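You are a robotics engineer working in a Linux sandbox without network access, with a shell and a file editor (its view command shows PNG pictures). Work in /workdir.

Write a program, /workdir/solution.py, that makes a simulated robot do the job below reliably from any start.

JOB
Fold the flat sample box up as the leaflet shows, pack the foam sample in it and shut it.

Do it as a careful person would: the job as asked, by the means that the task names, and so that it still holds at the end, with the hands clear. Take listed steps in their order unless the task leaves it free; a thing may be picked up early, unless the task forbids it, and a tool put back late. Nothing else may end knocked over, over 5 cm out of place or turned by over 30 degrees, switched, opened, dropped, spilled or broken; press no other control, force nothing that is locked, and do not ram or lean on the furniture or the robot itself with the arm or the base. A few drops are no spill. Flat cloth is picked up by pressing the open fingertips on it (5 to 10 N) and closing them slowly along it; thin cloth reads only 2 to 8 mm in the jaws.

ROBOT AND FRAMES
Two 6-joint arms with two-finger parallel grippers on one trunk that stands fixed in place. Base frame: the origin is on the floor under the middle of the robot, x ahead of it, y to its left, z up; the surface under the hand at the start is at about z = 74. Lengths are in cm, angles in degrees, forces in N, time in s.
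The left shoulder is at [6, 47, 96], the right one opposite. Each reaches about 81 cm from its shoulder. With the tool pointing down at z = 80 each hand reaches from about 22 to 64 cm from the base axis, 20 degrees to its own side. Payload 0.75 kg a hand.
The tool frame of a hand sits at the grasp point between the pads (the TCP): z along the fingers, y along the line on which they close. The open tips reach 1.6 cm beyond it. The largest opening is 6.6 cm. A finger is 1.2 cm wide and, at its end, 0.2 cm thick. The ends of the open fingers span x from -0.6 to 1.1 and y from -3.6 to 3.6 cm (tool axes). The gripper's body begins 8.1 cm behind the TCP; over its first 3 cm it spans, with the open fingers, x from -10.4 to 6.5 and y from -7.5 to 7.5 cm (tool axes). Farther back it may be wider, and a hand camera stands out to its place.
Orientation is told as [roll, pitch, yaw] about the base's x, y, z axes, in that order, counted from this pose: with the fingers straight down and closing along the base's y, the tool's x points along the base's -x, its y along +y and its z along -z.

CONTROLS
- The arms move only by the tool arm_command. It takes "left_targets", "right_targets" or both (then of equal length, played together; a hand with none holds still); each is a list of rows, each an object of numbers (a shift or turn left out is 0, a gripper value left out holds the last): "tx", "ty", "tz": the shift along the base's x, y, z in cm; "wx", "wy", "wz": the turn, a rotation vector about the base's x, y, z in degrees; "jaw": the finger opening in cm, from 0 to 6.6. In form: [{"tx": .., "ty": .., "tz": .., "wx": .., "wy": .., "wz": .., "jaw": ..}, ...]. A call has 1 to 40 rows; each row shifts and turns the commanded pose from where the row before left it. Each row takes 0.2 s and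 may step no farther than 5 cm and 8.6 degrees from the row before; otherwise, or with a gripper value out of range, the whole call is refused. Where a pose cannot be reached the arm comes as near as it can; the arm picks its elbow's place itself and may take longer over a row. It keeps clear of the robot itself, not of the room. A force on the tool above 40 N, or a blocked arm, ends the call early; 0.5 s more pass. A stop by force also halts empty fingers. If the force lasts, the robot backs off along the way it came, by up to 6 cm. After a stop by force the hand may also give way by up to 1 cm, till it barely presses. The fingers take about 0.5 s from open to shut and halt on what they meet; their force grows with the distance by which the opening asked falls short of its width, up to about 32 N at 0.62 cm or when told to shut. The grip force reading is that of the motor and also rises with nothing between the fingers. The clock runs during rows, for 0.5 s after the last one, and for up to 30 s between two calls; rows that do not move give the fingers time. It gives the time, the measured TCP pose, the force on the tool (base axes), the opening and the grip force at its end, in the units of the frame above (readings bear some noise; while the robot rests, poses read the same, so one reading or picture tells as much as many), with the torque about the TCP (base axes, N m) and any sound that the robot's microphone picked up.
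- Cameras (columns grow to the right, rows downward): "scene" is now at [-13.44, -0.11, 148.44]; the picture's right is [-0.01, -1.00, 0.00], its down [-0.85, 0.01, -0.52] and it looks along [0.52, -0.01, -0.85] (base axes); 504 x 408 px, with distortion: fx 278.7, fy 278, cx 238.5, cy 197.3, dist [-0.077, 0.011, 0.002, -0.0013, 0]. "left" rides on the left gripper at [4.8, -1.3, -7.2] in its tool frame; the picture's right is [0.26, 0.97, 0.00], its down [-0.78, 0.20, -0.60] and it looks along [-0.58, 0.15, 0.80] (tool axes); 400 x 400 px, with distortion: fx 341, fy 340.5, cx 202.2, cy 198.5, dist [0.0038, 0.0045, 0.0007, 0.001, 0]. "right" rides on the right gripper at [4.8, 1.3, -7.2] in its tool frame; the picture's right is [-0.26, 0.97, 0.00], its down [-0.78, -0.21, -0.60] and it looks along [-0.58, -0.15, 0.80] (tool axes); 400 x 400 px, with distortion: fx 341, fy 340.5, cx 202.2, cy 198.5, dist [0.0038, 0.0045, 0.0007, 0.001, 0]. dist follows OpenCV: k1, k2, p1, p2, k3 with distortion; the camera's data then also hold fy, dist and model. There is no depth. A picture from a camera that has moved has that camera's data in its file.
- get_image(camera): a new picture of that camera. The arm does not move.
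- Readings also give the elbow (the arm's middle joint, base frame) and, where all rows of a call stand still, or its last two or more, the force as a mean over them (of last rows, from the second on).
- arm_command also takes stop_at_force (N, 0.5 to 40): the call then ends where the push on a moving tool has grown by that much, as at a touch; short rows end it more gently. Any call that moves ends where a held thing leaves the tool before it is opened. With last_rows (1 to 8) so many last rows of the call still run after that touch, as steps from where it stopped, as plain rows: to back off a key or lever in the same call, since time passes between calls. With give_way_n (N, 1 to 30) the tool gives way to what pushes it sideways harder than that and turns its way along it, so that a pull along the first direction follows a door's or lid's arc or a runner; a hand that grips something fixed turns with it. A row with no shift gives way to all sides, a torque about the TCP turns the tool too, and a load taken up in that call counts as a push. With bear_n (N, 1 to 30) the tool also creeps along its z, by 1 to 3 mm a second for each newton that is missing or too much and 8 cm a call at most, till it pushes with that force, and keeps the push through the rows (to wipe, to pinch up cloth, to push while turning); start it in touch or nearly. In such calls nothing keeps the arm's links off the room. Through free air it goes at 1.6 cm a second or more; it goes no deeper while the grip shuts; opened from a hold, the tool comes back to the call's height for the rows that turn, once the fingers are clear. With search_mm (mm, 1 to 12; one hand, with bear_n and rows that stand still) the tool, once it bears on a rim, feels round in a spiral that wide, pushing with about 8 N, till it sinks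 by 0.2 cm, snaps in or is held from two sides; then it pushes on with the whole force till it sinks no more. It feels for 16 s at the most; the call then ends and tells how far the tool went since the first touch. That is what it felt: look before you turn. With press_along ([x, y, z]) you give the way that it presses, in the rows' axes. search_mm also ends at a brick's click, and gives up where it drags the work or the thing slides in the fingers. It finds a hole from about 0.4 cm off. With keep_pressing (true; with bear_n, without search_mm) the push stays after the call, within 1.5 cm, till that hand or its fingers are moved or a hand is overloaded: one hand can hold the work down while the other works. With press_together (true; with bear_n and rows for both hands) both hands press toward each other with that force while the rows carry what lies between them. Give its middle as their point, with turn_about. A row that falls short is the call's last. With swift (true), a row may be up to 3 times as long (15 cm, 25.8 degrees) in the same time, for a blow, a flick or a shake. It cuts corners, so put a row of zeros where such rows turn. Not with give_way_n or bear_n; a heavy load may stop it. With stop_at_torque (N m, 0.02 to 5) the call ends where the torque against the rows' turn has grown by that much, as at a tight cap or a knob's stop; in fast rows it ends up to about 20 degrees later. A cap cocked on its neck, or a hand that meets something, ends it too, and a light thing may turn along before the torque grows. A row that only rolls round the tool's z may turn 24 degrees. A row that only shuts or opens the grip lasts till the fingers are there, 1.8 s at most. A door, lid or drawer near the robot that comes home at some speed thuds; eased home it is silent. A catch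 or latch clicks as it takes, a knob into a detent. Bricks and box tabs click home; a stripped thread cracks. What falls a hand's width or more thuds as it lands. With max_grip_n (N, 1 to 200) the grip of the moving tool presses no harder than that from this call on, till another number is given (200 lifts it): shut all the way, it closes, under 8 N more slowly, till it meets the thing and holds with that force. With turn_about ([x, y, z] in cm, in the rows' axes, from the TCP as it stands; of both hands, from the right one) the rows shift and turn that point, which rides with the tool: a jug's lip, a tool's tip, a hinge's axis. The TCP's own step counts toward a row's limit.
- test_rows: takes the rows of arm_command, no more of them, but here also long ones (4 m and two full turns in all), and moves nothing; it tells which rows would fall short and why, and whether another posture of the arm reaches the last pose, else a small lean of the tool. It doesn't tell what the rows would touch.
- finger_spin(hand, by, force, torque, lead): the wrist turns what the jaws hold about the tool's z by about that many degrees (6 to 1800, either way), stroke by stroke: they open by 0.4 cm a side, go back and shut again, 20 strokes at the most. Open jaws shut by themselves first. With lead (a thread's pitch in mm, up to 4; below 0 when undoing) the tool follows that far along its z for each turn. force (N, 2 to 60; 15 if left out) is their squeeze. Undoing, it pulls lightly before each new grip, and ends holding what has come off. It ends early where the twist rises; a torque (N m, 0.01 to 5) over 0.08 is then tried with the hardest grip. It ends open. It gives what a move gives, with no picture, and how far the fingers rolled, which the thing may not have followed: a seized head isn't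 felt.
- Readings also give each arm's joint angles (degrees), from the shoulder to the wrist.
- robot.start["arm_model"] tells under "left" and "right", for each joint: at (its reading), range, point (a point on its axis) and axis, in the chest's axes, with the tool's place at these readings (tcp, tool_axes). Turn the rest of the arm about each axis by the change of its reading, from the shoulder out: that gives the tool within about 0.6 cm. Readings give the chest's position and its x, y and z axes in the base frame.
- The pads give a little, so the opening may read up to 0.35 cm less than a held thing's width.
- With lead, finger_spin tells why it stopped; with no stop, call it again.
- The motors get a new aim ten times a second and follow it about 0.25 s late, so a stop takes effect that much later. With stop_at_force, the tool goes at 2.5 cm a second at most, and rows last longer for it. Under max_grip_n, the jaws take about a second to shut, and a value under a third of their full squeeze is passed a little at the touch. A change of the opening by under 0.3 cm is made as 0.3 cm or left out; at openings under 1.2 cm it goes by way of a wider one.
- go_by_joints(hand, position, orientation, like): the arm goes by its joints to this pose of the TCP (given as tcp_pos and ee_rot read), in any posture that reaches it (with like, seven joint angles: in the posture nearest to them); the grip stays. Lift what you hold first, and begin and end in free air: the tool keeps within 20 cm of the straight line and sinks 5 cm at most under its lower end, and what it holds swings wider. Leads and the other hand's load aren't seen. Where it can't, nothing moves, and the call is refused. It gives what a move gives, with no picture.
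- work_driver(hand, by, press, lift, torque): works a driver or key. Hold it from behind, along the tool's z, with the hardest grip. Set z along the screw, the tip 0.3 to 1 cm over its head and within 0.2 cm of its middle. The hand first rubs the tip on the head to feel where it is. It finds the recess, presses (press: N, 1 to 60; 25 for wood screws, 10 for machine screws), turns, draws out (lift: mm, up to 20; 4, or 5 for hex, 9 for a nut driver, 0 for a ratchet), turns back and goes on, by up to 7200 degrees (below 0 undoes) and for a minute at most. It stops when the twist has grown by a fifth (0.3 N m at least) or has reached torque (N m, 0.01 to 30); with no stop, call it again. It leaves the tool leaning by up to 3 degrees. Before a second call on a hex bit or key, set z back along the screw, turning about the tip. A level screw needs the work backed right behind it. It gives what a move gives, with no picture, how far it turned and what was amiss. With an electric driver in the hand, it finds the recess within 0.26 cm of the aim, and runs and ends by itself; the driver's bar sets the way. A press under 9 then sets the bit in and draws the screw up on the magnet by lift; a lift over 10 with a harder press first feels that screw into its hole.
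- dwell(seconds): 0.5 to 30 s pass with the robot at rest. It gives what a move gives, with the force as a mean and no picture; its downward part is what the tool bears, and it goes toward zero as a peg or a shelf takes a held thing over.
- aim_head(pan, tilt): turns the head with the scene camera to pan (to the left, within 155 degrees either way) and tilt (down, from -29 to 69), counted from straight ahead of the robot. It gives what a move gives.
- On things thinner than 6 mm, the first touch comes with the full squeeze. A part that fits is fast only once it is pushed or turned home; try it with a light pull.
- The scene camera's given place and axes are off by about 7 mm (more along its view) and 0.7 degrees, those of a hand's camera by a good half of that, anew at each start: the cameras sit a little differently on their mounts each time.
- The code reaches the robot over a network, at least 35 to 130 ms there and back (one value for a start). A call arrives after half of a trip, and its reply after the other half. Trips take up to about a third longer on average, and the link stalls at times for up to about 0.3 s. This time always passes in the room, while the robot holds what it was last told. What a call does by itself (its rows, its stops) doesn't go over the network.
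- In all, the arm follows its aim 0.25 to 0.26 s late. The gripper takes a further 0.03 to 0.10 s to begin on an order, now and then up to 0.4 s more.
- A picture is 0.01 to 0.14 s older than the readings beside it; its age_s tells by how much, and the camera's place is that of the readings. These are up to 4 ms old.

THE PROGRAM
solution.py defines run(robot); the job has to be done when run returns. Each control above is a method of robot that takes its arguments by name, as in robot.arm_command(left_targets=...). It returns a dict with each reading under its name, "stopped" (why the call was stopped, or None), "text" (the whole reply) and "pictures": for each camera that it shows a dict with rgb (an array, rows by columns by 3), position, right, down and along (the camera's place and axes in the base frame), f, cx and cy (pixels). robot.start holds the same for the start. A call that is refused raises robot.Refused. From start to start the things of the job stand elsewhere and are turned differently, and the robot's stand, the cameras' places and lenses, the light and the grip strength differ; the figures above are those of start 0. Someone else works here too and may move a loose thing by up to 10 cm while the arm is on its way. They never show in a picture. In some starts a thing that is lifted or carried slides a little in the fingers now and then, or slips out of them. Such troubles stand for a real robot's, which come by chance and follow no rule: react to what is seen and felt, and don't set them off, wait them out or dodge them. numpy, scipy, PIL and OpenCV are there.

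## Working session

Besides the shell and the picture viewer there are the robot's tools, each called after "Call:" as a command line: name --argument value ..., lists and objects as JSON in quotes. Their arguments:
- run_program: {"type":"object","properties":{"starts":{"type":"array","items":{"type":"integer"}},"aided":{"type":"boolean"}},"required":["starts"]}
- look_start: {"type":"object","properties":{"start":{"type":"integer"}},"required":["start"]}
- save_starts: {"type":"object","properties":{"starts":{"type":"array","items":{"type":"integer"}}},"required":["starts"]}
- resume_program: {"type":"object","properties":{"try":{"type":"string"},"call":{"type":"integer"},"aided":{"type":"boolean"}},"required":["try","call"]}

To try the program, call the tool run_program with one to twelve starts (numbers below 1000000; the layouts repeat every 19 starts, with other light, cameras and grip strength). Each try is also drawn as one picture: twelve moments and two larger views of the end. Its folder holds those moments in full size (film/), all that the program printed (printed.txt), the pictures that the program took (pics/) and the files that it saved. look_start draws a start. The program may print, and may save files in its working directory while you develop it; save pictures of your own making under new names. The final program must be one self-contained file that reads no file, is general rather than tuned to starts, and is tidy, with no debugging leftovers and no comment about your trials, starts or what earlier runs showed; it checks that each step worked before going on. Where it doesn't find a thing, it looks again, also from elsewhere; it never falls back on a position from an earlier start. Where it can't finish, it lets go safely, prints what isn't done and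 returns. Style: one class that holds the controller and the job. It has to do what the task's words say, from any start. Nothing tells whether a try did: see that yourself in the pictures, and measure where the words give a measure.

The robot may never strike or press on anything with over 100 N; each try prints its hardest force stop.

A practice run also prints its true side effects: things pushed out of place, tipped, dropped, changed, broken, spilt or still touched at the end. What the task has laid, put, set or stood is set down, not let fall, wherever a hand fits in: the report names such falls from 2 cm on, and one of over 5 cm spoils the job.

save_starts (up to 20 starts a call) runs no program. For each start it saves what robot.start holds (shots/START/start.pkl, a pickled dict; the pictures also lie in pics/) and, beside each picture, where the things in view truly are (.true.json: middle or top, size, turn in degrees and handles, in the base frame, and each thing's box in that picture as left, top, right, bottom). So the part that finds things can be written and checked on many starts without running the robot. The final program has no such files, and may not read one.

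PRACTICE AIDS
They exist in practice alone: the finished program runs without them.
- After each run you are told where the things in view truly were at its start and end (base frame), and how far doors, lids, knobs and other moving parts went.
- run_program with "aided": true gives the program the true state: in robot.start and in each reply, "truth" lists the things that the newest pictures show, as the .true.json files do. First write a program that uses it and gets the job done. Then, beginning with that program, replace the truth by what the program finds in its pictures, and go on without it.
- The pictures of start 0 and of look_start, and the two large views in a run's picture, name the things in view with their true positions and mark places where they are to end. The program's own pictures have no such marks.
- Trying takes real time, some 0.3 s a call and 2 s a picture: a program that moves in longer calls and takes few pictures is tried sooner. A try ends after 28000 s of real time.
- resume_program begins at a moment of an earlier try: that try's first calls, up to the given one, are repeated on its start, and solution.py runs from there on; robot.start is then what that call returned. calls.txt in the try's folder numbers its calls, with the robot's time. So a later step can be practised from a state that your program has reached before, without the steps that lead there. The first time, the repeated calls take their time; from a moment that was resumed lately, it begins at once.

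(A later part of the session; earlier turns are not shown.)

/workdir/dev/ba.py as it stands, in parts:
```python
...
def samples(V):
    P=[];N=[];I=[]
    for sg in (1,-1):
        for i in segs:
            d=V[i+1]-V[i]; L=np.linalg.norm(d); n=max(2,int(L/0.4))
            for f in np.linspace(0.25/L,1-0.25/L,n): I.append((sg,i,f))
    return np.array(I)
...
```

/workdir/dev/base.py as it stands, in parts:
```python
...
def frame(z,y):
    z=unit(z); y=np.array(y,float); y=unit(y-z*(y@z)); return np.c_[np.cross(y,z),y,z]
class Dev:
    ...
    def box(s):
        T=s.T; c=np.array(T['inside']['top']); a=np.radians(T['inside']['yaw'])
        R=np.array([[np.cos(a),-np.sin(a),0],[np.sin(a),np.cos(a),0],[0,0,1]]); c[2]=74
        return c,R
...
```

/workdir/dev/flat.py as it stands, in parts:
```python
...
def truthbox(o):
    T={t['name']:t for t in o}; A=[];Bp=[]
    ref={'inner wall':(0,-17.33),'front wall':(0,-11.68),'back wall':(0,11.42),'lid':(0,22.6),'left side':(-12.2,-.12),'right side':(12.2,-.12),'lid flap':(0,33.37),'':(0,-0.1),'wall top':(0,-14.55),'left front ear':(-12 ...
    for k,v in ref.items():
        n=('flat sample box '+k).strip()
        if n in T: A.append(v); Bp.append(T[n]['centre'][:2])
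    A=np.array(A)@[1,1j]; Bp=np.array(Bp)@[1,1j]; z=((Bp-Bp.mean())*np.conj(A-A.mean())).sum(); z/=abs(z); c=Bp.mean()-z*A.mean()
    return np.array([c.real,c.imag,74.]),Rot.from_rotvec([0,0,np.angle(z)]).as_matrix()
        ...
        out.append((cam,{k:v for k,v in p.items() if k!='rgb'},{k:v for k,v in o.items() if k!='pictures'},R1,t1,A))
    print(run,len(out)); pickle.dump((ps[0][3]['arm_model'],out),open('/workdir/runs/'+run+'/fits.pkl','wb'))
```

```bash
mkdir -p /workdir/src; cd /workdir; cat > src/a_head.py <<'E'
"""Folds the flat sample box as its leaflet shows, packs the foam sample in it and shuts it.

Lengths are in cm and angles in degrees. Poses are 4 x 4 matrices. The box's frame lies on the
table under the middle of its floor, with y toward the lid and x toward the far side wall.
"""
import itertools

import cv2
import numpy as np
from scipy.ndimage import distance_transform_edt, map_coordinates
from scipy.optimize import least_squares
from scipy.spatial.transform import Rotation

HANDS = ('left', 'right')
SIGN = {'left': 1, 'right': -1}
OTHER = {'left': 'right', 'right': 'left'}
TABLE = 74.0
OPEN = 6.6
CARD = 0.16

# The arms: play in each joint, and sag for each cm by which the hand's weight levers on it.
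PLAY = np.array([0.16, 1.2, 0.4, 0.22, 0.22, 0.19])
SAG = np.array([0.0, 0.028, 0.013, 0.06, 0.017, 0.0])
# The middle of a fingertip's edge, and balls (x, y, z, radius) round the gripper's body, in tool axes.
TIP = np.array([0.3, 0.0, 1.6])
BODY = np.array([(0, -5.2, -9.6, 2.7), (0, -1.8, -9.6, 2.7), (0, 1.8, -9.6, 2.7), (0, 5.2, -9.6, 2.7),
                 (5.2, 0, -7.8, 2.2), (-7.8, 0, -11.5, 3.0), (-4, 0, -12.5, 2.5),
                 (0, 0, -13.5, 3.5), (0, 0, -17, 3.5), (0, 0, -20, 3.6)])
# The front edge and the top of the robot's own platform.
PLATFORM = (17.0, 83.5)

# The cut of the card. For each panel: its parent, a point on its crease, the direction in which
# it leads away from that crease, and its outline, all as the card lies flat.
PANELS = {
    'floor': (None, (0, 0), (0, 1), [(-9.62, -9.05), (9.62, -9.05), (9.62, 8.85), (-9.62, 8.85)]),
    'front': ('floor', (0, -9.05), (0, -1), [(-9.65, -14.3), (9.65, -14.3), (9.65, -9.05), (-9.65, -9.05)]),
    'top': ('front', (0, -14.3), (0, -1), [(-9.38, -14.8), (9.38, -14.8), (9.38, -14.3), (-9.38, -14.3)]),
    'inner': ('top', (0, -14.8), (0, -1), [(-9.07, -19.85), (9.07, -19.85), (9.38, -14.8), (-9.38, -14.8)]),
    'back': ('floor', (0, 8.85), (0, 1), [(-9.6, 8.85), (9.6, 8.85), (9.6, 14.0), (-9.6, 14.0)]),
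    'lid': ('back', (0, 14.0), (0, 1), [(-9.25, 14.0), (9.25, 14.0), (9.25, 31.15), (-9.25, 31.15)]),
    'flap': ('lid', (0, 31.15), (0, 1), [(-8.85, 31.15), (8.85, 31.15), (7.65, 35.58), (-7.65, 35.58)]),
}
for _end, _s in (('far', 1), ('near', -1)):
    for _name, _parent, _at, _way, _outline in (
            ('side', 'floor', (9.62, 0), (1, 0), [(9.62, -8.85), (14.78, -8.85), (14.78, 8.62), (9.62, 8.62)]),
            ('front ear', f'{_end} side', (12, -8.85), (0, -1),
             [(9.81, -14.9), (13.62, -14.9), (14.64, -12.88), (14.64, -8.85), (9.81, -8.85)]),
            ('back ear', f'{_end} side', (12, 8.62), (0, 1),
             [(9.81, 8.62), (14.64, 8.62), (14.64, 12.2), (13.64, 14.23), (9.81, 14.23)]),
            ('wing', 'lid', (9.25, 22), (1, 0), [(9.25, 14.42), (9.9, 14.5), (10.81, 14.95), (12.17, 16.41),
                                                 (13.74, 19.27), (13.74, 28.88), (9.25, 30.65)])):
        PANELS[f'{_end} {_name}'] = (_parent, (_s * _at[0], _at[1]), (_s * _way[0], _way[1]),
                                     [(_s * x, y) for x, y in _outline[::_s]])
NAMES = list(PANELS)


def unit(v):
    v = np.asarray(v, float)
    return v / np.linalg.norm(v, axis=-1, keepdims=True)


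def pose(at=(0, 0, 0), turn=(0, 0, 0)):
    """The pose with this place and this rotation vector."""
    T = np.eye(4)
    T[:3, :3] = cv2.Rodrigues(np.radians(np.asarray(turn, float)))[0]
    T[:3, 3] = at
    return T


def inverse(T):
    return np.linalg.inv(T)


def carry(T, points):
    return np.asarray(points, float) @ T[:3, :3].T + T[:3, 3]


def turn_of(R):
    return Rotation.from_matrix(R[..., :3, :3]).as_rotvec(degrees=True)


def spin(axis, angles):
    """Rotation matrices about the y (1) or z (2) axis."""
    c, s = np.cos(np.radians(angles)), np.sin(np.radians(angles))
    i, j = (axis + 1) % 3, (axis + 2) % 3
    R = np.zeros(np.shape(angles) + (3, 3))
    R[..., axis, axis] = 1
    R[..., i, i], R[..., j, j], R[..., i, j], R[..., j, i] = c, c, -s, s
    return R


def sin(a):
    return np.sin(np.radians(a))


def cos(a):
    return np.cos(np.radians(a))


class Stuck(Exception):
    """A step could not be carried out."""


class BoxPacker:
    """The controller of the two arms, their eyes and the job."""

    def __init__(self, robot):
        self.robot = robot
        self.links, self.limits = {}, {}
        self.q, self.aim, self.slack, self.bias, self.goal, self.jaw = {}, {}, {}, {}, {}, {}
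        self.pressing = set()
        # Corrections: for each camera its turn and shift on its mount, for each arm its joints' offsets.
        self.mount = {name: np.zeros(6) for name in HANDS + ('scene',)}
        self.offset = {h: np.zeros(6) for h in HANDS}
        self.sightings, self.backdrop = [], {}
        self.box = None
        self.fold = dict.fromkeys(NAMES, 0.0)
        self.leaflet = self.foam = None
        self.reading = robot.start
        for h in HANDS:
            self.measure_arm(h, robot.start)
            self.restart_arm(h)
        self.cut_edges()

E
cat > src/b_arm.py <<'E'
    # ------------------------------------------------------------------ kinematics

    def measure_arm(self, h, start):
        model, joints = start['arm_model'][h], [0, 1, 3, 4, 5, 6]
        points = np.array(model['point'])[joints]
        upper, fore, hand = np.diff([points[1], points[2], points[4], model['tcp']], axis=0)
        lean = np.degrees(np.arccos(unit(upper)[2])) - model['at'][1]
        self.links[h] = (points[1] + start['chest position'], *np.linalg.norm([upper, fore, hand], axis=1), lean)
        self.limits[h] = np.array(model['range'])[joints].T

    def chain(self, h, q):
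        """The tool's poses, and the places of shoulder, elbow and wrist, at these joint angles."""
        shoulder, upper, fore, hand, lean = self.links[h]
        q, s = np.asarray(q, float), -SIGN[h]
        pan = spin(2, s * q[..., 0])
        elbow = shoulder + upper * (pan @ spin(1, q[..., 1] + lean))[..., 2]
        forearm = pan @ spin(1, q[..., 1] + q[..., 2])
        wrist = elbow + fore * forearm[..., 2]
        T = np.zeros(q.shape[:-1] + (4, 4))
        T[..., :3, :3] = forearm @ spin(2, s * q[..., 3]) @ spin(1, q[..., 4]) @ spin(2, s * q[..., 5])
        T[..., :3, 3] = wrist + hand * T[..., :3, 2]
        T[..., 3, 3] = 1
        return T, shoulder, elbow, wrist

    def fk(self, h, q):
        return self.chain(h, q)[0]

    def ik(self, h, T):
        """Joint angles for these poses, elbow up and wrist bent down; an arm too short is stretched."""
        shoulder, upper, fore, hand, lean = self.links[h]
        T, s = np.asarray(T), -SIGN[h]
        w = T[..., :3, 3] - hand * T[..., :3, 2] - shoulder
        pan = np.degrees(np.arctan2(w[..., 1], w[..., 0]))
        bend = np.degrees(np.arccos(np.clip(((w * w).sum(-1) - upper ** 2 - fore ** 2) / (2 * upper * fore), -1, 1)))
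        lift = np.degrees(np.arctan2(np.hypot(w[..., 0], w[..., 1]), w[..., 2])
                          - np.arctan2(fore * sin(bend), upper + fore * cos(bend)))
        W = np.swapaxes(spin(2, pan) @ spin(1, lift + bend), -1, -2) @ T[..., :3, :3]
        wrist = np.degrees([s * np.arctan2(W[..., 1, 2], W[..., 0, 2]), np.arccos(np.clip(W[..., 2, 2], -1, 1)),
                            s * np.arctan2(W[..., 2, 1], -W[..., 2, 0])])
        return np.stack([s * pan, lift - lean, bend + lean, *wrist], -1)

    def leeway(self, h, q):
        """How many degrees a run of joint angles keeps from the limits, a stretched arm and a straight wrist."""
        q = np.atleast_2d(q)
        low, high = self.limits[h] - self.offset[h] * [[-1], [-1]]
        room = min((q - low).min(), (high - q).min(), q[:, 2].min() - 28, q[:, 4].min() - 12)
        return -90 if len(q) > 1 and np.abs(np.diff(q, axis=0)).max() > 120 else room

    def tool(self, h):
        """Where the tool truly is."""
        return self.fk(h, self.q[h] + self.offset[h])

    def sag(self, h, q):
        T, shoulder, elbow, wrist = self.chain(h, q)
        across = spin(2, -SIGN[h] * q[0])[:, 1]
        forearm = unit(wrist - elbow)
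        axes = [across, across, across, -SIGN[h] * forearm, unit(np.cross(forearm, T[:3, 2])), across]
        weight = carry(T, (0, 0, -11))
        levers = np.cross(axes, weight - np.array([shoulder, shoulder, elbow, wrist, wrist, wrist]))
        return -SAG * levers[:, 2]

    # ------------------------------------------------------------------ motion

    def read_joints(self, h):
        r = self.reading
        T = pose(r[f'{h}_tcp_pos'])
        T[:3, :3] = Rotation.from_euler('xyz', r[f'{h}_ee_rot'], degrees=True).as_matrix() * [-1, 1, -1]
        T[:3, :3] = np.array(r['chest axes']) @ T[:3, :3]
        T[:3, 3] = np.array(r['chest axes']) @ T[:3, 3]
        coarse = np.array(r[f'{h}_joint angles'])[[0, 1, 3, 4, 5, 6]]
        return coarse + np.clip(self.ik(h, T) - coarse, -0.05, 0.05)

    def restart_arm(self, h):
        """Takes up an arm's state from its readings alone."""
        self.q[h] = self.read_joints(h)
        self.aim[h] = self.q[h] - self.sag(h, self.q[h])
        self.slack[h], self.bias[h] = np.zeros(6), np.zeros(6)
        self.goal[h] = self.q[h] + self.offset[h]
        self.jaw[h] = min(OPEN, max(0.0, self.reading[f'{h}_opening']))

    def rows_for(self, h, steps):
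        """Rows that bring the joints through these steps in spite of their play and sag."""
        rows, at, went = [], self.q[h].copy(), np.zeros(6)
        for goal, jaw in steps:
            change = goal - self.offset[h] - at
            moves = np.abs(change) > 0.06
            went = np.where(moves, np.where(went * change > 0, went, 0) + change, went)
            at = np.where(moves, at + change, at)
            self.slack[h] = np.where(moves, PLAY * np.sign(change), self.slack[h])
            aim = at + self.slack[h] - self.sag(h, at) - self.bias[h]
            old, new = self.fk(h, [self.aim[h], aim])
            step = np.r_[new[:3, 3] - old[:3, 3], turn_of(new[:3, :3] @ old[:3, :3].T)]
            parts = int(max(np.linalg.norm(step[:3]) / 4.95, np.linalg.norm(step[3:]) / 8.5)) + 1
            row = dict(zip(('tx', 'ty', 'tz', 'wx', 'wy', 'wz'), map(float, step / parts)))
            if jaw != self.jaw[h]:
                row['jaw'] = float(jaw)
            rows += [row] * parts
            self.aim[h], self.goal[h], self.jaw[h] = aim, goal, jaw
        return rows, went

    def play(self, tracks, **options):
        """Plays a list of (joint angles, jaw) for each hand, and learns from where the joints end."""
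        for first in range(0, max(map(len, tracks.values())), 32):
            rows, went = {}, {}
            for h, steps in tracks.items():
                if steps[first:]:
                    rows[h], went[h] = self.rows_for(h, steps[first:first + 32])
            count = max(map(len, rows.values()))
            for i in range(0, count, 40):
                targets = {f'{h}_targets': (r + [{'tx': 0.0}] * (count - len(r)))[i:i + 40] for h, r in rows.items()}
                self.note(self.robot.arm_command(**targets, **options), went if i + 40 >= count else {})
                if self.reading['stopped']:
                    for h in rows:
                        jaw = self.jaw[h]
                        self.restart_arm(h)
                        self.jaw[h] = jaw
                    raise Stuck(f"a move was stopped: {self.reading['stopped']}")

    def note(self, reading, went):
        self.reading = reading
        for h in HANDS:
            self.q[h] = self.read_joints(h)
            if h in went or h not in self.pressing:
                behind = self.aim[h] + self.sag(h, self.q[h]) + self.bias[h] - self.q[h]
                sliding = np.abs(went.get(h, 0)) > 0.4
                self.slack[h] = np.where(sliding, self.slack[h], np.clip(behind, -PLAY, PLAY))
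                if h in went and h not in self.pressing:
                    self.bias[h] += self.slack[h] - behind
            if h in self.pressing:
                self.q[h] = self.q[h]

    def dwell(self, seconds):
        self.note(self.robot.dwell(seconds=seconds), {})

    def line(self, h, way, step, start=None):
        """The steps along straight lines through the (pose, jaw) of this way."""
        T, jaw = start or (self.fk(h, self.goal[h]), self.jaw[h])
        poses, jaws = [], []
        for U, opening in way:
            shift, turn = U[:3, 3] - T[:3, 3], turn_of(U[:3, :3] @ T[:3, :3].T)
            count = int(max(np.linalg.norm(shift) / step, np.linalg.norm(turn) / 6)) + 1
            for f in np.arange(1, count + 1) / count:
                poses.append(pose(T[:3, 3] + f * shift, f * turn) @ pose(turn=turn_of(T)))
                jaws.append(opening if f == 1 else jaw + f * (opening - jaw))
            T, jaw = U, opening
        return list(zip(self.ik(h, poses), jaws))

    def move(self, ways, step=1.5, **options):
        """Moves the hands along their ways, each a list of (pose, jaw)."""
        self.play({h: self.line(h, way, step) for h, way in ways.items()}, **options)

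    def miss(self, h):
        """By how much the fingertips fall short of where they were sent."""
        return carry(self.fk(h, self.goal[h]), TIP) - carry(self.tool(h), TIP)

    def settle(self, *hands, within=0.13):
        for _ in range(3):
            off = [h for h in hands if np.linalg.norm(self.miss(h)) > within]
            if not off:
                return
            self.play({h: [(self.goal[h], self.jaw[h])] for h in off})

    # ------------------------------------------------------------------ keeping clear

    def balls(self, h, q, jaw):
        """Centres and radii of balls that cover the fingers (the first eight), the gripper and the arm."""
        T, shoulder, elbow, wrist = self.chain(h, np.atleast_2d(q))
        fingers = [(TIP[0], s * (jaw / 2 + 0.1 + 0.17 * d), TIP[2] - d, 0.4 + 0.26 * d)
                   for d in (0.5, 2, 4, 6.5) for s in (1, -1)]
        local = np.r_[fingers, BODY]
        hand = local[:, :3] @ np.swapaxes(T[:, :3, :3], 1, 2) + T[:, None, :3, 3]
        arm = [wrist + f * (elbow - wrist) for f in (0.17, 0.35, 0.55, 0.78, 1)] + [(elbow + shoulder) / 2]
        return np.concatenate([hand, np.stack(arm, 1)], 1), np.r_[local[:, 3], [3.8] * len(arm)]

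    def room(self, h, q, jaw=OPEN, other=None, transit=False):
        """The least gap to the furniture and the other arm; in transit also to the box and the foam."""
        centres, radii = self.balls(h, q, jaw)
        x, z = centres[..., 0], centres[..., 2]
        gaps = [np.hypot(np.maximum(x - PLATFORM[0], 0), np.maximum(z - PLATFORM[1], 0)) - radii,
                (z - TABLE - radii)[:, 0 if transit else 8:]]
        if self.leaflet is not None:
            u, v, w = carry(inverse(self.leaflet), centres).transpose(2, 0, 1)
            ahead = -u * cos(15) + w * sin(15)
            gaps.append(np.linalg.norm(np.maximum([ahead, np.abs(v) - 21, w - 27], 0), axis=0) - radii)
        if other is not False:
            theirs, sizes = self.balls(OTHER[h], self.goal[OTHER[h]] if other is None else other, OPEN)
            gaps.append(np.linalg.norm(centres[:, :, None] - theirs[:, None], axis=-1) - radii[:, None] - sizes)
        if transit and self.box is not None:
            things = self.standing_points()
            gaps.append(np.linalg.norm(centres[:, :18, None] - things, axis=-1) - radii[:18, None])
        return min(g.min(initial=99) for g in gaps)

    def standing_points(self):
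        points = self.edge_points(self.box, self.fold)[0][::2]
        points = points[points[:, 2] > TABLE + 1]
        if self.foam is not None:
            top = list(itertools.product(np.linspace(-5.5, 5.5, 6), (-2.8, 0, 2.8), [3.4]))
            points = np.r_[points, carry(self.foam, top)]
        return points

    def sweep(self, points):
        """Joint angles along straight lines in joint space, in steps that fit a row."""
        steps = []
        for a, b in zip(points, points[1:]):
            count = int(np.linalg.norm((b - a) * [2.2, 2.2, 1.5, 1, 1.1, 1]) / 7) + 1
            steps += list(a + (b - a) * (np.arange(1, count + 1) / count)[:, None])
        return np.array(steps)

    def home(self, h):
        """Joint angles with the hand drawn back to its own side, out of the scene camera's view of the box."""
        return self.ik(h, pose((31, SIGN[h] * 40, 104), (0, 180, 0)))

    def route(self, h, q):
        """A way through free air to these joint angles, over the top or by way of home if need be."""
        def raised(p, by):
            T = self.fk(h, p)
            T[:3, 3] += by * unit([0, 0, 1] - T[:3, 2])
            return self.ik(h, T)

        start = self.goal[h]
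        need = min(2.0, self.room(h, start, self.jaw[h], transit=True), self.room(h, q, self.jaw[h], transit=True))
        vias = [[]] + [[raised(start, by), raised(q, by)] for by in (4, 9, 16)]
        vias += [[raised(start, by), self.home(h), raised(q, by)] for by in (5, 12)]
        best = None
        for via in vias:
            steps = self.sweep([start, *via, q])
            gap = min(self.room(h, steps, self.jaw[h], transit=True),
                      self.leeway(h, via) + 8 if via else 99)
            if gap > need - 0.3:
                return steps
            if best is None or gap > best[0]:
                best = gap, steps
        if best[0] < min(0, need - 1):
            raise Stuck(f'the {h} hand finds no free way')
        return best[1]

    def travel(self, h, q, jaw=None):
        self.play({h: [(p, self.jaw[h] if jaw is None else jaw) for p in self.route(h, q)]})

E
cat > src/c_eye.py <<'E'
    # ------------------------------------------------------------------ the card's shape

    def cut_edges(self):
        """Samples along the outlines of all panels, with their outward directions."""
        points, normals, owners = [], [], []
        self.sides = np.zeros((len(NAMES), 7, 3))
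        for k, name in enumerate(NAMES):
            outline = np.array(PANELS[name][3], float)
            for i, (a, b) in enumerate(zip(outline, np.roll(outline, -1, 0))):
                length, out = np.linalg.norm(b - a), unit([b[1] - a[1], a[0] - b[0]])
                self.sides[k, i] = *out, -out @ a
                for f in np.linspace(0.3, length - 0.3, int(length / 0.55)) / length:
                    p = a + f * (b - a)
                    if not (p[1] < -19.8 and 3.2 < abs(p[0]) < 7.4):    # the tabs
                        points.append((*p, CARD / 2))
                        normals.append((*out, 0))
                        owners.append(k)
        self.samples, self.normals, self.owners = np.array(points), np.array(normals), np.array(owners)

    @staticmethod
    def panel_poses(box, fold):
        """For each panel, the pose that takes it from the flat card to where it is."""
        poses = {}
        for name, (parent, at, way, _) in PANELS.items():
            if parent is None:
                poses[name] = box
                continue
            crease = np.array([*at, CARD / 2])
            T = pose(turn=fold[name] * np.array([way[1], -way[0], 0]))
            T[:3, 3] = crease - T[:3, :3] @ crease
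            poses[name] = poses[parent] @ T
        return poses

    def edge_points(self, box, fold):
        """The samples in the room, their outward directions and their panels' normals."""
        T = np.array(list(self.panel_poses(box, fold).values()))[self.owners]
        return (np.einsum('nij,nj->ni', T[:, :3, :3], self.samples) + T[:, :3, 3],
                np.einsum('nij,nj->ni', T[:, :3, :3], self.normals), T[:, :3, 2])

    def hits(self, box, fold, eye, points):
        """For the rays from the eye through these points: at how many times that distance each panel is met."""
        back = inverse(np.array(list(self.panel_poses(box, fold).values())))
        origin = back[:, :3, :3] @ eye + back[:, :3, 3]
        ray = (points - eye) @ np.swapaxes(back[:, :3, :3], 1, 2)
        far = (CARD / 2 - origin[:, None, 2]) / np.where(ray[..., 2] == 0, 1e-9, ray[..., 2])
        met = origin[:, None] + far[..., None] * ray
        met[..., 2] = 1
        within = (met @ np.swapaxes(self.sides, 1, 2)).max(-1) <= 0
        return np.where(within & (far > 0), far, np.inf).T

    # ------------------------------------------------------------------ cameras

    def snap(self, camera):
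        view = dict(self.robot.get_image(camera=camera)['pictures'][camera], name=camera)
        if camera in HANDS:
            view['q'], view['jaw'] = self.q[camera].copy(), self.reading[f'{camera}_opening']
        return view

    @staticmethod
    def hand_camera(h, mount):
        """A hand camera's pose in its tool's frame."""
        s = SIGN[h]
        T = pose((4.81, -1.29 * s, -7.17))
        T[:3, :3] = Rotation.from_matrix(np.transpose([(0.2558 * s, 0.9667, 0), (-0.776, 0.2053 * s, -0.5964),
                                                       (-0.5765, 0.1528 * s, 0.8027)])).as_matrix()
        return T @ pose(mount[3:], mount[:3])

    def camera(self, view, mount=None, offset=None):
        """The true pose of the camera that took this view."""
        name = view['name']
        mount = self.mount[name] if mount is None else mount
        if name in HANDS:
            q = view['q'] + (self.offset[name] if offset is None else offset)
            return self.fk(name, q) @ self.hand_camera(name, mount)
        axes = np.transpose([view['right'], view['down'], view['along']])
        return pose(view['position'], turn_of(axes)) @ pose(mount[3:], mount[:3])

    @staticmethod
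    def project(view, eye, points):
        """Pixels of these points; those far outside the lens's field come out as nan."""
        p = (np.asarray(points, float) - eye[:3, 3]) @ eye[:3, :3]
        depth = np.where(p[..., 2] > 0.6 * np.hypot(p[..., 0], p[..., 1]), p[..., 2], np.nan)
        x, y = p[..., 0] / depth, p[..., 1] / depth
        k1, k2, p1, p2, k3 = view['dist']
        r = x * x + y * y
        k = 1 + r * (k1 + r * (k2 + r * k3))
        return np.stack([view['f'] * (x * k + 2 * p1 * x * y + p2 * (r + 2 * x * x)) + view['cx'],
                         view['fy'] * (y * k + p1 * (r + 2 * y * y) + 2 * p2 * x * y) + view['cy']], -1)

    @staticmethod
    def sample(image, pixels):
        """The image's values at these pixels (a grid of them); nan outside it."""
        pixels = np.nan_to_num(pixels, nan=-9).astype(np.float32)
        return cv2.remap(image, pixels[..., 0], pixels[..., 1], cv2.INTER_LINEAR, borderValue=(np.nan,) * 3)

    @staticmethod
    def redness(view):
        """Red less green: well over zero on the card, well under it on the table, near it on all else."""
        if 'redness' not in view:
            rgb = view['rgb'].astype(np.float32)
            view['redness'] = cv2.GaussianBlur(rgb[..., 0] - rgb[..., 1], (0, 0), 0.6)
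        return view['redness']

    def plan_view(self, view, image, height=0.0):
        """The image laid on a level plane: rows are x from 0, columns y from -70, two to the cm."""
        x, y = np.meshgrid(np.arange(0, 95, 0.5), np.arange(-70, 85, 0.5), indexing='ij')
        return self.sample(image, self.project(view, self.camera(view), np.stack([x, y, 0 * x + TABLE + height], -1)))

    # ------------------------------------------------------------------ the flat card as a target

    def find_flat(self, view):
        """The pose of the flat card in a scene view, or None."""
        red = np.nan_to_num(self.plan_view(view, self.redness(view)))
        seen = np.pad((red > 10).astype(np.float32) - (red < -8), 80)
        best = (0,)
        for yaw in range(0, 360, 4):
            shape = np.zeros((161, 161), np.uint8)
            for *_, outline in PANELS.values():
                corners = 80 + 2 * np.array(outline) @ spin(2, yaw)[:2, :2].T
                cv2.fillPoly(shape, [np.round(corners[:, ::-1] * 16).astype(np.int32)], 1, shift=4)
            template = 2 * shape.astype(np.float32) - cv2.dilate(shape, np.ones((13, 13)))
            _, score, _, (column, row) = cv2.minMaxLoc(cv2.matchTemplate(seen, template, cv2.TM_CCORR))
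            best = max(best, (score / shape.sum(), row / 2, column / 2 - 70, yaw))
        return pose((best[1], best[2], TABLE), (0, 0, best[3])) if best[0] > 0.55 else None

    def outline_edges(self, view, eye, points, outward, reach):
        """Where the card meets the table within reach (pixels) of these points, along the outline's normals."""
        at = self.project(view, eye, points)
        along = unit(self.project(view, eye, points + 0.01 * np.cross([0, 0, 1], outward)) - at)
        normal = along[:, ::-1] * [-1, 1]
        steps = np.arange(-reach - 3, reach + 3.01, 0.5)
        red = self.sample(self.redness(view), at[:, None] + steps[:, None] * normal[:, None])
        drop = np.where((red[:, :-12] > 8) & (red[:, 12:] < -8), red[:, 4:-8] - red[:, 8:-4], -1)
        first = np.nan_to_num(drop, nan=-1).argmax(1)
        ramp = np.take_along_axis(red, first[:, None] + np.arange(13), 1)
        with np.errstate(all='ignore'):
            share = np.clip((ramp - ramp[:, -1:]) / (ramp[:, :1] - ramp[:, -1:]), 0, 1)
        edge = steps[first] + (share.sum(1) - 0.5) / 2
        found = (drop[np.arange(len(first)), first] > 5) & np.isfinite(edge)
        return points[found], (at + edge[:, None] * normal)[found], normal[found]

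    def flat_outline(self):
        """The samples on the outline of the flat card as a whole, on its upper face."""
        flat = dict.fromkeys(NAMES, 0.0)
        beyond = self.hits(np.eye(4), flat, np.array([0, 0, 99.0]), self.samples + 0.4 * self.normals)
        free = np.isinf(beyond).all(1)
        return self.samples[free] + [0, 0, CARD / 2], self.normals[free]

    def sight_flat(self, view, reaches):
        """The camera's pose in the flat card's frame and a matrix that weighs errors in it, or None."""
        guess = inverse(self.box) @ self.camera(view)
        outline = self.flat_outline()
        x, prior = np.zeros(6), np.diag(1 / np.array([3.5, 3.5, 3.5, 1, 1, 1]) ** 2)
        for reach in reaches:
            points, pixels, normals = self.outline_edges(view, guess @ pose(x[3:], x[:3]), *outline, reach)
            if len(points) < 20:
                return None

            def errors(x):
                return ((self.project(view, guess @ pose(x[3:], x[:3]), points) - pixels) * normals).sum(1)

            for i in range(3):
                e = errors(x)
                J = np.transpose([(errors(x + 0.001 * d) - e) / 0.001 for d in np.eye(6)])
                weight = 0.25 / (e ** 2 + max(reach / 4 / (1 + i), 0.4) ** 2)
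                known = J.T @ (J * weight[:, None])
                x -= np.linalg.solve(known + prior, J.T @ (weight * e) + prior @ x)
        if np.mean(np.abs(e) < 1) < 0.8:
            return None
        spread = inverse(known + 1e-4 * np.eye(6)) + np.diag([0.12] * 3 + [0.06] * 3) ** 2
        return guess @ pose(x[3:], x[:3]), np.linalg.cholesky(inverse(spread)).T

    # ------------------------------------------------------------------ calibration

    @staticmethod
    def finger_outline():
        """Points on the outline of the open fingers as their camera sees them, in tool axes."""
        points = [(x, 3.3, 1.6) for x in np.linspace(-0.04, 0.63, 5)]
        points += [(-0.184 - 0.35 * d, 3.3 + 0.091 * d, 1.6 - d) for d in np.linspace(0.3, 3, 7)]
        points += [(0.776 + 0.222 * d, 3.497 + 0.373 * d, 1.6 - d) for d in np.linspace(0.3, 1.7, 5)]
        return np.r_[points, np.multiply(points, [1, -1, 1])]

    def finger_distances(self, h):
        """For each pixel, its distance from the outline of what stayed dark in all of this hand's views."""
        light = cv2.GaussianBlur(self.backdrop[h], (0, 0), 0.8)
        dark = cv2.morphologyEx((light < 0.45 * np.median(light[:200])).astype(np.uint8), cv2.MORPH_OPEN, np.ones((3, 3)))
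        _, labels, stats, _ = cv2.connectedComponentsWithStats(dark)
        dark = (stats[:, 4] > 4000)[labels] & (labels > 0)
        return np.where(dark, 0.5 - distance_transform_edt(dark), distance_transform_edt(~dark) - 0.5)

    def add_sighting(self, view, place):
        """Uses a view of the flat card, lying at its place of this number, for the calibration."""
        name = view['name']
        if name in HANDS and view['jaw'] > OPEN - 0.05:
            self.backdrop[name] = np.maximum(self.backdrop.get(name, 0), view['rgb'].max(2))
        sighting = self.sight_flat(view, (40, 25, 15, 8, 4, 3, 3) if name in HANDS else (8, 4, 3, 2))
        if sighting is not None:
            self.sightings.append((view, place, *sighting))
        return sighting is not None

    def calibrate(self):
        """Fits the cameras' mounts, the joints' offsets and the card's places to all sightings."""
        places = sorted({s[1] for s in self.sightings})
        views = {s[0]['name']: s[0] for s in self.sightings}
        fingers = {h: self.finger_distances(h) for h in self.backdrop if h in views}
        outline = self.finger_outline()
        joints, hand, head = [1.2, 1.2, 1.2, 3, 3, 3], [0.25] * 3 + [0.33] * 3, [0.6] * 3 + [0.6, 0.6, 1]

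        def unpack(x):
            cards = {p: pose((*c[:2], TABLE), (0, 0, c[2])) for p, c in zip(places, x[30:].reshape(-1, 3))}
            return dict(zip(HANDS + ('scene',), x[12:30].reshape(3, 6))), dict(zip(HANDS, x[:12].reshape(2, 6))), cards

        def errors(x):
            mounts, offsets, cards = unpack(x)
            out = [x[:30] / np.r_[joints, joints, hand, hand, head]]
            for view, place, seen, weight in self.sightings:
                D = inverse(cards[place] @ seen) @ self.camera(view, mounts[view['name']], offsets.get(view['name']))
                e = weight @ np.r_[np.degrees(cv2.Rodrigues(D[:3, :3])[0][:, 0]), D[:3, 3]]
                out.append(e / (1 + e @ e / 25) ** 0.25)
            for h, distances in fingers.items():
                pixels = self.project(views[h], self.hand_camera(h, mounts[h]), outline)
                e = map_coordinates(distances, np.nan_to_num(pixels).T[::-1], order=1, mode='nearest')
                out.append(0.3 * e / (1 + e * e) ** 0.25)
            return np.concatenate(out)

        cards = {place: self.camera(view) @ inverse(seen) for view, place, seen, _ in self.sightings[::-1]}
        x = np.concatenate([*self.offset.values(), *self.mount.values(),
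                            *[(*cards[p][:2, 3], turn_of(cards[p])[2]) for p in places]])
        fit = least_squares(errors, x, max_nfev=12, ftol=1e-3)
        self.mount, offsets, cards = unpack(fit.x)
        for h in HANDS:
            self.goal[h] = self.goal[h] + offsets[h] - self.offset[h]
        self.offset, self.box = offsets, cards[places[-1]]
        return fit

    def lookouts(self, h):
        """Joint angles from which this hand has a good view of the flat card's outline."""
        rng, found = np.random.default_rng(0), []
        outline = carry(self.box, self.flat_outline()[0])
        outline = outline[outline[:, 0] > PLATFORM[0] + 3]
        view = dict(f=1, fy=1, cx=0, cy=0, dist=np.zeros(5))
        for _ in range(1500):
            at = carry(self.box, rng.uniform((-14, -28, 8), (14, 22, 20)))
            lean = rng.uniform(-25, 25, 2) - (15 * SIGN[h], 0)
            q = self.ik(h, pose(at, (*lean, 0)) @ pose(turn=(0, 0, rng.uniform(-180, 180))) @ pose(turn=(0, 180, 0)))
            if self.leeway(h, q) < 10:
                continue
            u, v = self.project(view, self.fk(h, q) @ self.hand_camera(h, self.mount[h]), outline).T
            seen = outline[(np.maximum(np.abs(u), np.abs(v)) < 0.55) & ((v < -0.3) | (np.abs(u) < 0.2)), :2]
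            if len(seen) > 50 and np.linalg.eigvalsh(np.cov(seen.T))[0] > 8 and self.room(h, q, transit=True) > 4:
                found.append(q)
        return np.array(found)

    def survey(self, h, place, count):
        """Looks at the flat card with this hand from poses that differ as much as may be."""
        choices = self.lookouts(h)
        if not len(choices):
            return
        weights = np.array([1.5, 1.5, 1, 1, 1, 0.35])
        taken = [s[0]['q'] for s in self.sightings if s[0]['name'] == h]
        picks = []
        for _ in range(count):
            if taken + picks:
                apart = np.linalg.norm((choices[:, None] - np.array(taken + picks)) * weights, axis=-1).min(1)
            else:
                apart = self.fk(h, choices)[:, 2, 3]
            picks.append(choices[apart.argmax()])
        while picks:
            q = picks.pop(int(np.argmin(np.linalg.norm(np.array(picks) - self.goal[h], axis=1))))
            self.travel(h, q, OPEN)
            if self.add_sighting(self.snap(h), place):
                self.calibrate()

E
python3 - <<'E'
import pickle,numpy as np,time
src=''.join(open(f'/workdir/src/{n}.py').read() for n in ('a_head','b_arm','c_eye'))
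exec(src)
np.set_printoptions(precision=2,suppress=True,linewidth=200)
class Rb: pass
L=pickle.load(open('/workdir/runs/009_start4/log.pkl','rb'))
print([k for k in L[1]],L[0]['chest axes'],L[0]['chest position'])
r=Rb(); r.start=L[0]; B=BoxPacker(r); print(B.links, len(B.samples))
for o in L[1:130:12]:
    if 'left_tcp_pos' not in o: continue
    B.reading=dict(L[0],**o)
    for h in HANDS:
        q=B.read_joints(h); print(h,q-np.array(o[h+'_joint angles'])[[0,1,3,4,5,6]],B.fk(h,q)[:3,3]-o[h+'_tcp_pos'],B.sag(h,q),o.get('chest axes'))
E
```

```text
['stopped', 'text', 'clock', 'left_tcp_pos', 'left_ee_rot', 'left_force', 'left_moment', 'left_opening', 'left_finger_force', 'left_joint angles', 'left_elbow', 'right_tcp_pos', 'right_ee_rot', 'right_force', 'right_moment', 'right_opening', 'right_finger_force', 'right_joint angles', 'right_elbow', "left joints allow a turn about the tool's z of", "right joints allow a turn about the tool's z of", 'chest position', 'chest axes', 'head pan, tilt', 'truth', 'pictures', 'tag', 'P', 'R', 'J'] [[1.0, 0.0, 0.0], [0.0, 1.0, 0.0], [0.0, 0.0, 1.0]] [-0.0, -0.01, 95.99]
{'left': (array([ 6.  , 46.99, 95.99]), np.float64(30.586156999531667), np.float64(29.999708331915496), np.float64(19.98117113684781), np.float64(11.235246896093306)), 'right': (array([  6.  , -47.01,  95.99]), np.float64(30.586122670256845), np.float64(29.99528296249262), np.float64(19.971745041432907), np.float64(11.224363177906055))} 1075
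left [-0.04 -0.05 -0.04 -0.05 -0.01  0.05] [-0. -0.  0.] [ 0.    0.78  0.39 -0.   -0.   -0.  ] [[1.0, 0.0, 0.0], [0.0, 1.0, 0.0], [0.0, 0.0, 1.0]]
right [ 0.01  0.01 -0.04 -0.05 -0.03  0.05] [-0.  0.  0.] [ 0.    0.81  0.39 -0.   -0.   -0.  ] [[1.0, 0.0, 0.0], [0.0, 1.0, 0.0], [0.0, 0.0, 1.0]]
left [ 0.03 -0.03  0.01  0.04  0.04  0.05] [0. 0. 0.] [ 0.    1.2   0.31 -0.14 -0.06 -0.  ] [[1.0, 0.0, 0.0], [0.0, 1.0, 0.0], [0.0, 0.0, 1.0]]
right [ 0.04  0.05 -0.04 -0.02  0.02  0.05] [-0. -0.  0.] [ 0.    0.81  0.39 -0.   -0.   -0.  ] [[1.0, 0.0, 0.0], [0.0, 1.0, 0.0], [0.0, 0.0, 1.0]]
left [-0.04 -0.05 -0.03  0.05  0.05 -0.01] [ 0.02 -0.   -0.01] [ 0.    1.58  0.44 -0.07  0.09  0.  ] [[1.0, 0.0, 0.0], [0.0, 1.0, 0.0], [0.0, 0.0, 1.0]]
right [ 0.03  0.01  0.   -0.02 -0.05  0.01] [ 0. -0. -0.] [ 0.    0.8   0.39 -0.01 -0.   -0.  ] [[1.0, 0.0, 0.0], [0.0, 1.0, 0.0], [0.0, 0.0, 1.0]]
left [ 0.02 -0.02  0.05  0.03 -0.05  0.04] [-0.02  0.02 -0.  ] [ 0.    1.37  0.36 -0.19  0.01  0.  ] [[1.0, 0.0, 0.0], [0.0, 1.0, 0.0], [0.0, 0.0, 1.0]]
right [ 0.02 -0.02 -0.02 -0.01 -0.05 -0.  ] [-0.02 -0.01 -0.  ] [ 0.    0.8   0.39 -0.01  0.    0.  ] [[1.0, 0.0, 0.0], [0.0, 1.0, 0.0], [0.0, 0.0, 1.0]]
left [-0.05 -0.01  0.01 -0.    0.05  0.05] [ 0.03 -0.01  0.  ] [ 0.    1.15  0.36 -0.23  0.    0.  ] [[1.0, 0.0, 0.0], [0.0, 1.0, 0.0], [0.0, 0.0, 1.0]]
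right [ 0.03  0.05 -0.02 -0.01 -0.05  0.  ] [-0.01 -0.01  0.  ] [ 0.    0.8   0.39 -0.01  0.    0.  ] [[1.0, 0.0, 0.0], [0.0, 1.0, 0.0], [0.0, 0.0, 1.0]]
left [ 0.   -0.05  0.01 -0.05  0.    0.05] [-0. -0. -0.] [ 0.    0.78  0.39 -0.01 -0.   -0.  ] [[1.0, 0.0, 0.0], [0.0, 1.0, 0.0], [0.0, 0.0, 1.0]]
right [-0.01 -0.03  0.01  0.05 -0.02 -0.05] [ 0.01 -0.01 -0.  ] [ 0.    1.48  0.42 -0.03  0.06  0.  ] [[1.0, 0.0, 0.0], [0.0, 1.0, 0.0], [0.0, 0.0, 1.0]]
left [ 0.01 -0.   -0.04  0.01  0.05  0.05] [ 0.02 -0.01 -0.  ] [ 0.    0.77  0.39 -0.   -0.   -0.  ] [[1.0, 0.0, 0.0], [0.0, 1.0, 0.0], [0.0, 0.0, 1.0]]
right [-0.03  0.04 -0.05  0.03  0.05 -0.05] [0.01 0.   0.  ] [ 0.    1.5   0.38 -0.12  0.05  0.  ] [[1.0, 0.0, 0.0], [0.0, 1.0, 0.0], [0.0, 0.0, 1.0]]
left [ 0.01  0.01 -0.05 -0.03  0.01  0.05] [-0.  0. -0.] [ 0.    0.77  0.39 -0.   -0.   -0.  ] [[1.0, 0.0, 0.0], [0.0, 1.0, 0.0], [0.0, 0.0, 1.0]]
right [-0.03  0.05 -0.05 -0.   -0.03  0.05] [-0.02 -0.02 -0.03] [ 0.    1.73  0.42 -0.23  0.03  0.  ] [[1.0, 0.0, 0.0], [0.0, 1.0, 0.0], [0.0, 0.0, 1.0]]
```

```bash
cd /workdir; head -c 900 runs/008_start4/calls.txt; echo; cat runs/008_start4/printed.txt | head; python3 - <<'E'
import re
s=open('/workdir/src/b_arm.py').read()
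s=s.replace("self.limits[h] - self.offset[h] * [[-1], [-1]]","self.limits[h] + self.offset[h]")
s=s.replace("""            if h in self.pressing:
                self.q[h] = self.q[h]
""","")
open('/workdir/src/b_arm.py','w').write(s)
E
cat > dev/harness.py <<'E'

import pickle, time, traceback
np.set_printoptions(precision=2,suppress=True,linewidth=200)
class Tap:
    def __init__(s,r,own): s.r=r; s.own=own; s.start=r.start; s.Refused=r.Refused
    def __getattr__(s,n):
        def f(**k):
            o=getattr(s.r,n)(**k); s.own.got(o,n); return o
        return f
class Dev(BoxPacker):
    def __init__(s,robot):
        s.n=0; s.T={}; s.log=[]; s.out=open('out.txt','w'); s.clock=0; s.fresh=set()
        s.got(robot.start,'start'); s.n=0
        super().__init__(Tap(robot,s))
        if RESUME:
            s.__dict__.update(pickle.load(open(RESUME,'rb')))
    def got(s,o,n):
        s.n+=1; s.clock=o.get('clock',s.clock)
        for t in o.get('truth',[]): s.T[t['name'].replace('flat sample box ','')]=t
        s.fresh={t['name'].replace('flat sample box ','') for t in o.get('truth',[])}
    def p(s,*a): print(*a,file=s.out,flush=True)
    def snap(s,c):
        v=super().snap(c)
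        s.log.append(dict(view=dict(v),n=s.n,eye=s.camera(v),truth=(s.true_box(),s.true_fold()) if s.T else None,box=s.box,fold=dict(s.fold),fresh=s.fresh,tag=getattr(s,'tag','')))
        return v
    def mark(s,name):
        d={k:v for k,v in s.__dict__.items() if k not in('robot','out','log')}
        pickle.dump(d,open(f'ck_{name}.pkl','wb')); s.p(f'== {name} call {s.n} t={s.clock:.0f} cpu={time.process_time():.0f}')
    TN={'front':'front wall','top':'wall top','inner':'inner wall','back':'back wall','lid':'lid','flap':'lid flap'}
    for e,f in (('far','right'),('near','left')):
        TN.update({f'{e} side':f'{f} side',f'{e} front ear':f'{f} front ear',f'{e} back ear':f'{f} back ear',f'{e} wing':f'{f} lid wing'})
    def true_fold(s): return {n:float(s.T[s.TN[n]]['now']) if n in s.TN and s.TN[n] in s.T else 0.0 for n in NAMES}
    def true_box(s):
        ref={'front wall':(0,-9.05),'back wall':(0,8.85),'left side':(-9.62,-.115),'right side':(9.62,-.115)}
        k=[n for n in ref if n in s.T and n in s.fresh]
        if len(k)<2: return None
        A=np.array([ref[n] for n in k])@[1,1j]; P=np.array([s.T[n]['pivot'][:2] for n in k])@[1,1j]
        z=((P-P.mean())*np.conj(A-A.mean())).sum(); z/=abs(z); c=P.mean()-z*A.mean()
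        return pose((c.real,c.imag,TABLE),(0,0,np.degrees(np.angle(z))))
    def cheat(s):
        b=s.true_box()
        if b is not None: s.box=b
        s.fold=s.true_fold()
    def brief(s,tag,*hands):
        b=s.true_box(); t=s.T.get('flat sample box',{})
        bb=b if b is not None else s.box
        s.p(f'{tag} #{s.n}',*[f"{h[0]}:{carry(inverse(bb)@s.tool(h),TIP)} miss{s.miss(h)} j{s.reading[h+'_opening']}/{s.reading[h+'_finger_force']}" for h in hands],
            'box',None if b is None else np.r_[b[:2,3],turn_of(b)[2]].round(1),*(['z',t.get('centre',[0,0,0])[2],'tilt',t.get('tilt')] if t.get('tilt') else []),
            ' '.join(f"{''.join(w[0] for w in k.split()) if ' ' in k else k}={v:.0f}" for k,v in s.true_fold().items() if abs(v)>.7))
def run(robot):
    d=Dev(robot)
    try: main(d)
    except Exception: d.p(traceback.format_exc()); print('EXC')
    finally:
        for l in d.log: l['view'].pop('redness',None)
        pickle.dump(d.log,open('log.pkl','wb')); d.p('end',d.n,d.clock)
E
cat > mk.sh <<'E'
#!/bin/bash
# mk.sh experiment [checkpoint]
cd /workdir
if [ -n "$2" ]; then R="'/workdir/runs/$2.pkl'"; else R=None; fi
(cat src/[a-y]_*.py; echo "RESUME=$R"; cat dev/harness.py dev/$1.py) > solution.py
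python3 -m py_compile solution.py
E
chmod +x mk.sh
cat > dev/x1.py <<'E'
def main(d):
    d.play({h:[(p,OPEN) for p in d.sweep([d.goal[h],d.home(h)])] for h in HANDS})
    d.note(d.robot.aim_head(pan=0,tilt=56),{})
    v=d.snap('scene'); d.box=d.find_flat(v); d.p(d.box[:2,3],turn_of(d.box)); d.p(d.add_sighting(v,0))
    L=d.T.get('leaflet for the sample box')
    if L: d.leaflet=pose((*L['centre'][:2],TABLE),(0,0,L['yaw']+90))@pose((-9.65,0,0))
    F=d.T['foam sample']; d.foam=pose((*F['centre'][:2],TABLE),(0,0,F['yaw']))
    d.calibrate(); d.brief('scene')
    for h in HANDS:
        d.survey(h,0,7); d.p(h,len(d.sightings),d.offset[h],d.mount[h],d.box[:2,3],turn_of(d.box)[2],'miss',d.miss(h))
        d.travel(h,d.home(h))
    d.snap('scene'); d.brief('cal',*HANDS); d.p(d.offset,d.mount,d.box[:2,3],turn_of(d.box)[2])
    d.mark('cal')
    for h in HANDS:
        s=SIGN[h]
        for x,y,lean,yaw in ((0,0,25,90),(8,8*s,10,0),(-6,4*s,30,-90)):
            T=d.box@pose((x,y,0),(-s*lean,0,0))@pose(turn=(0,0,yaw))@pose(turn=(0,180,0))@pose(-TIP)
            up=lambda z:pose((0,0,z))@T
            d.p('leeway',d.leeway(h,d.ik(h,up(3))),d.room(h,d.ik(h,up(0))))
            d.travel(h,d.ik(h,up(3))); d.brief('over',h); d.settle(h); d.brief('settled',h)
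            for z in (1,-.3,-1.0,1):
                d.pressing={h} if z<0 else set(); d.move({h:[(up(z),OPEN)]},step=1); d.brief(f'  z={z}',h)
            d.move({h:[(up(3),OPEN)]})
        d.travel(h,d.home(h))
E
./mk.sh x1
```

```text
1 3.6 s arm_command
2 3.7 s get_image
3 6.4 s arm_command
4 8.2 s arm_command
5 9.8 s arm_command
6 11.9 s arm_command
7 13.1 s arm_command
8 14.3 s arm_command
9 16.9 s arm_command
10 18.0 s arm_command
11 19.6 s arm_command
12 21.2 s arm_command
13 22.7 s arm_command
14 24.3 s arm_command
15 25.9 s arm_command
16 27.5 s arm_command
17 33.1 s dwell
18 34.6 s arm_command
19 36.0 s arm_command
20 56.6 s dwell
21 58.1 s arm_command
22 59.7 s arm_command
23 61.3 s arm_command
24 64.7 s arm_command
25 66.0 s arm_command
26 67.2 s arm_command
27 70.9 s arm_command
28 72.3 s arm_command
29 73.5 s arm_command
30 76.2 s arm_command
31 77.6 s arm_command
32 77.7 s get_image
33 79.3 s arm_command
34 79.3 s get_image
35 80.5 s arm_command
36 80.6 s get_image
37 81.8 s arm_command
38 82.7 s arm_command
39 83.9 s arm_command
40 84.9 s arm_command
41 85.0 s get_image
```

Call:
run_program --starts '[4]' --aided true

```text
start 4: the program ran to its end; ended at 173 s after 83 calls; force stops 0; side effects: none; picture: runs/010_start4/film.png
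truly, at the start (base frame, cm): flat sample box middle [36.2, 4.1, 74.1], turned 10.0 degrees; foam sample middle [36.8, -24.4, 75.7], turned 47.0 degrees; flat sample box inside top [36.2, 4.3, 74.2], turned 10.0 degrees; flat sample box inner wall middle [39.2, -12.8, 74.1], turned to -0.0 degrees (shut 90.0, open 0.0); flat sample box left front ear middle [26.2, -9.5, 74.1], turned to -0.0 degrees (shut 90.0, open 0.0); flat sample box wall top middle [38.7, -10.0, 74.1], turned to -0.0 degrees (shut 90.0, open 0.0); flat sample box front wall middle [38.2, -7.3, 74.1], turned to -0.0 degrees (shut 90.0, open 0.0); flat sample box back wall middle [34.1, 15.5, 74.1], turned to -0.0 degrees (shut 90.0, open 0.0); flat sample box left back ear middle [22.2, 13.3, 74.1], turned to 0.0 degrees (shut 90.0, open 0.0); flat sample box lid middle [32.1, 26.5, 74.1], turned to 0.0 degrees (shut 90.0, open 0.0); flat sample box right back ear middle [46.1, 17.6, 74.1], turned to 0.0 degrees (shut 90.0, open 0.0); flat sample box left side middle [24.2, 2.0, 74.1], turned to 0.0 degrees (shut 90.0, open 0.0); flat sample box left lid wing middle [20.9, 24.9, 74.1], turned to 0.0 degrees (shut 90.0, open 0.0); flat sample box right side middle [48.2, 6.3, 74.1], turned to 0.0 degrees (shut 90.0, open 0.0); flat sample box right front ear middle [50.2, -5.2, 74.1], turned to -0.0 degrees (shut 90.0, open 0.0); flat sample box right lid wing middle [43.2, 28.9, 74.1], turned to 0.0 degrees (shut 90.0, open 0.0)
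truly, at the end (base frame, cm): flat sample box middle [37.3, 4.1, 74.1], turned 11.0 degrees; foam sample middle [36.8, -24.4, 75.7], turned 47.0 degrees; flat sample box inside top [37.3, 4.2, 74.2], turned 11.0 degrees; flat sample box lid flap middle [31.0, 37.1, 74.1], turned to 0.0 degrees (shut 90.0, open 0.0); flat sample box lid middle [33.0, 26.5, 74.1], turned to 0.0 degrees (shut 90.0, open 0.0); flat sample box right lid wing middle [44.1, 29.0, 74.1], turned to 0.2 degrees (shut 90.0, open 0.0); flat sample box left lid wing middle [21.8, 24.7, 74.1], turned to 0.0 degrees (shut 90.0, open 0.0); flat sample box back wall middle [35.1, 15.5, 74.1], turned to -0.0 degrees (shut 90.0, open 0.0); flat sample box inner wall middle [40.5, -12.8, 74.1], turned to 0.0 degrees (shut 90.0, open 0.0); flat sample box right back ear middle [47.1, 17.7, 74.1], turned to 0.1 degrees (shut 90.0, open 0.0); flat sample box left back ear middle [23.2, 13.1, 74.1], turned to 0.4 degrees (shut 90.0, open 0.0); flat sample box left front ear middle [27.5, -9.6, 74.1], turned to 0.1 degrees (shut 90.0, open 0.0); flat sample box wall top middle [40.0, -10.1, 74.1], turned to 0.2 degrees (shut 90.0, open 0.0)
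truly, parts that move: flat sample box inner wall turns from 90 (shut) to 0 (open) degrees: -0 at the start, -0 to -0 on the way, 0 at the end; flat sample box left front ear turns from 90 (shut) to 0 (open) degrees: -0 at the start, -0 to 0.1 on the way, 0.1 at the end; flat sample box wall top turns from 90 (shut) to 0 (open) degrees: -0 at the start, -0 to 0.2 on the way, 0.2 at the end; flat sample box front wall turns from 90 (shut) to 0 (open) degrees: -0 at the start, -0 to 0.2 on the way, -0 at the end; flat sample box back wall turns from 90 (shut) to 0 (open) degrees: -0 at the start, -0.1 to 0.2 on the way, -0 at the end; flat sample box left back ear turns from 90 (shut) to 0 (open) degrees: 0 at the start, 0 to 0.4 on the way, 0.4 at the end; flat sample box lid turns from 90 (shut) to 0 (open) degrees: 0 at the start, -0.1 to 0.1 on the way, 0 at the end; flat sample box right back ear turns from 90 (shut) to 0 (open) degrees: 0 at the start, 0 to 0.1 on the way, 0.1 at the end
```

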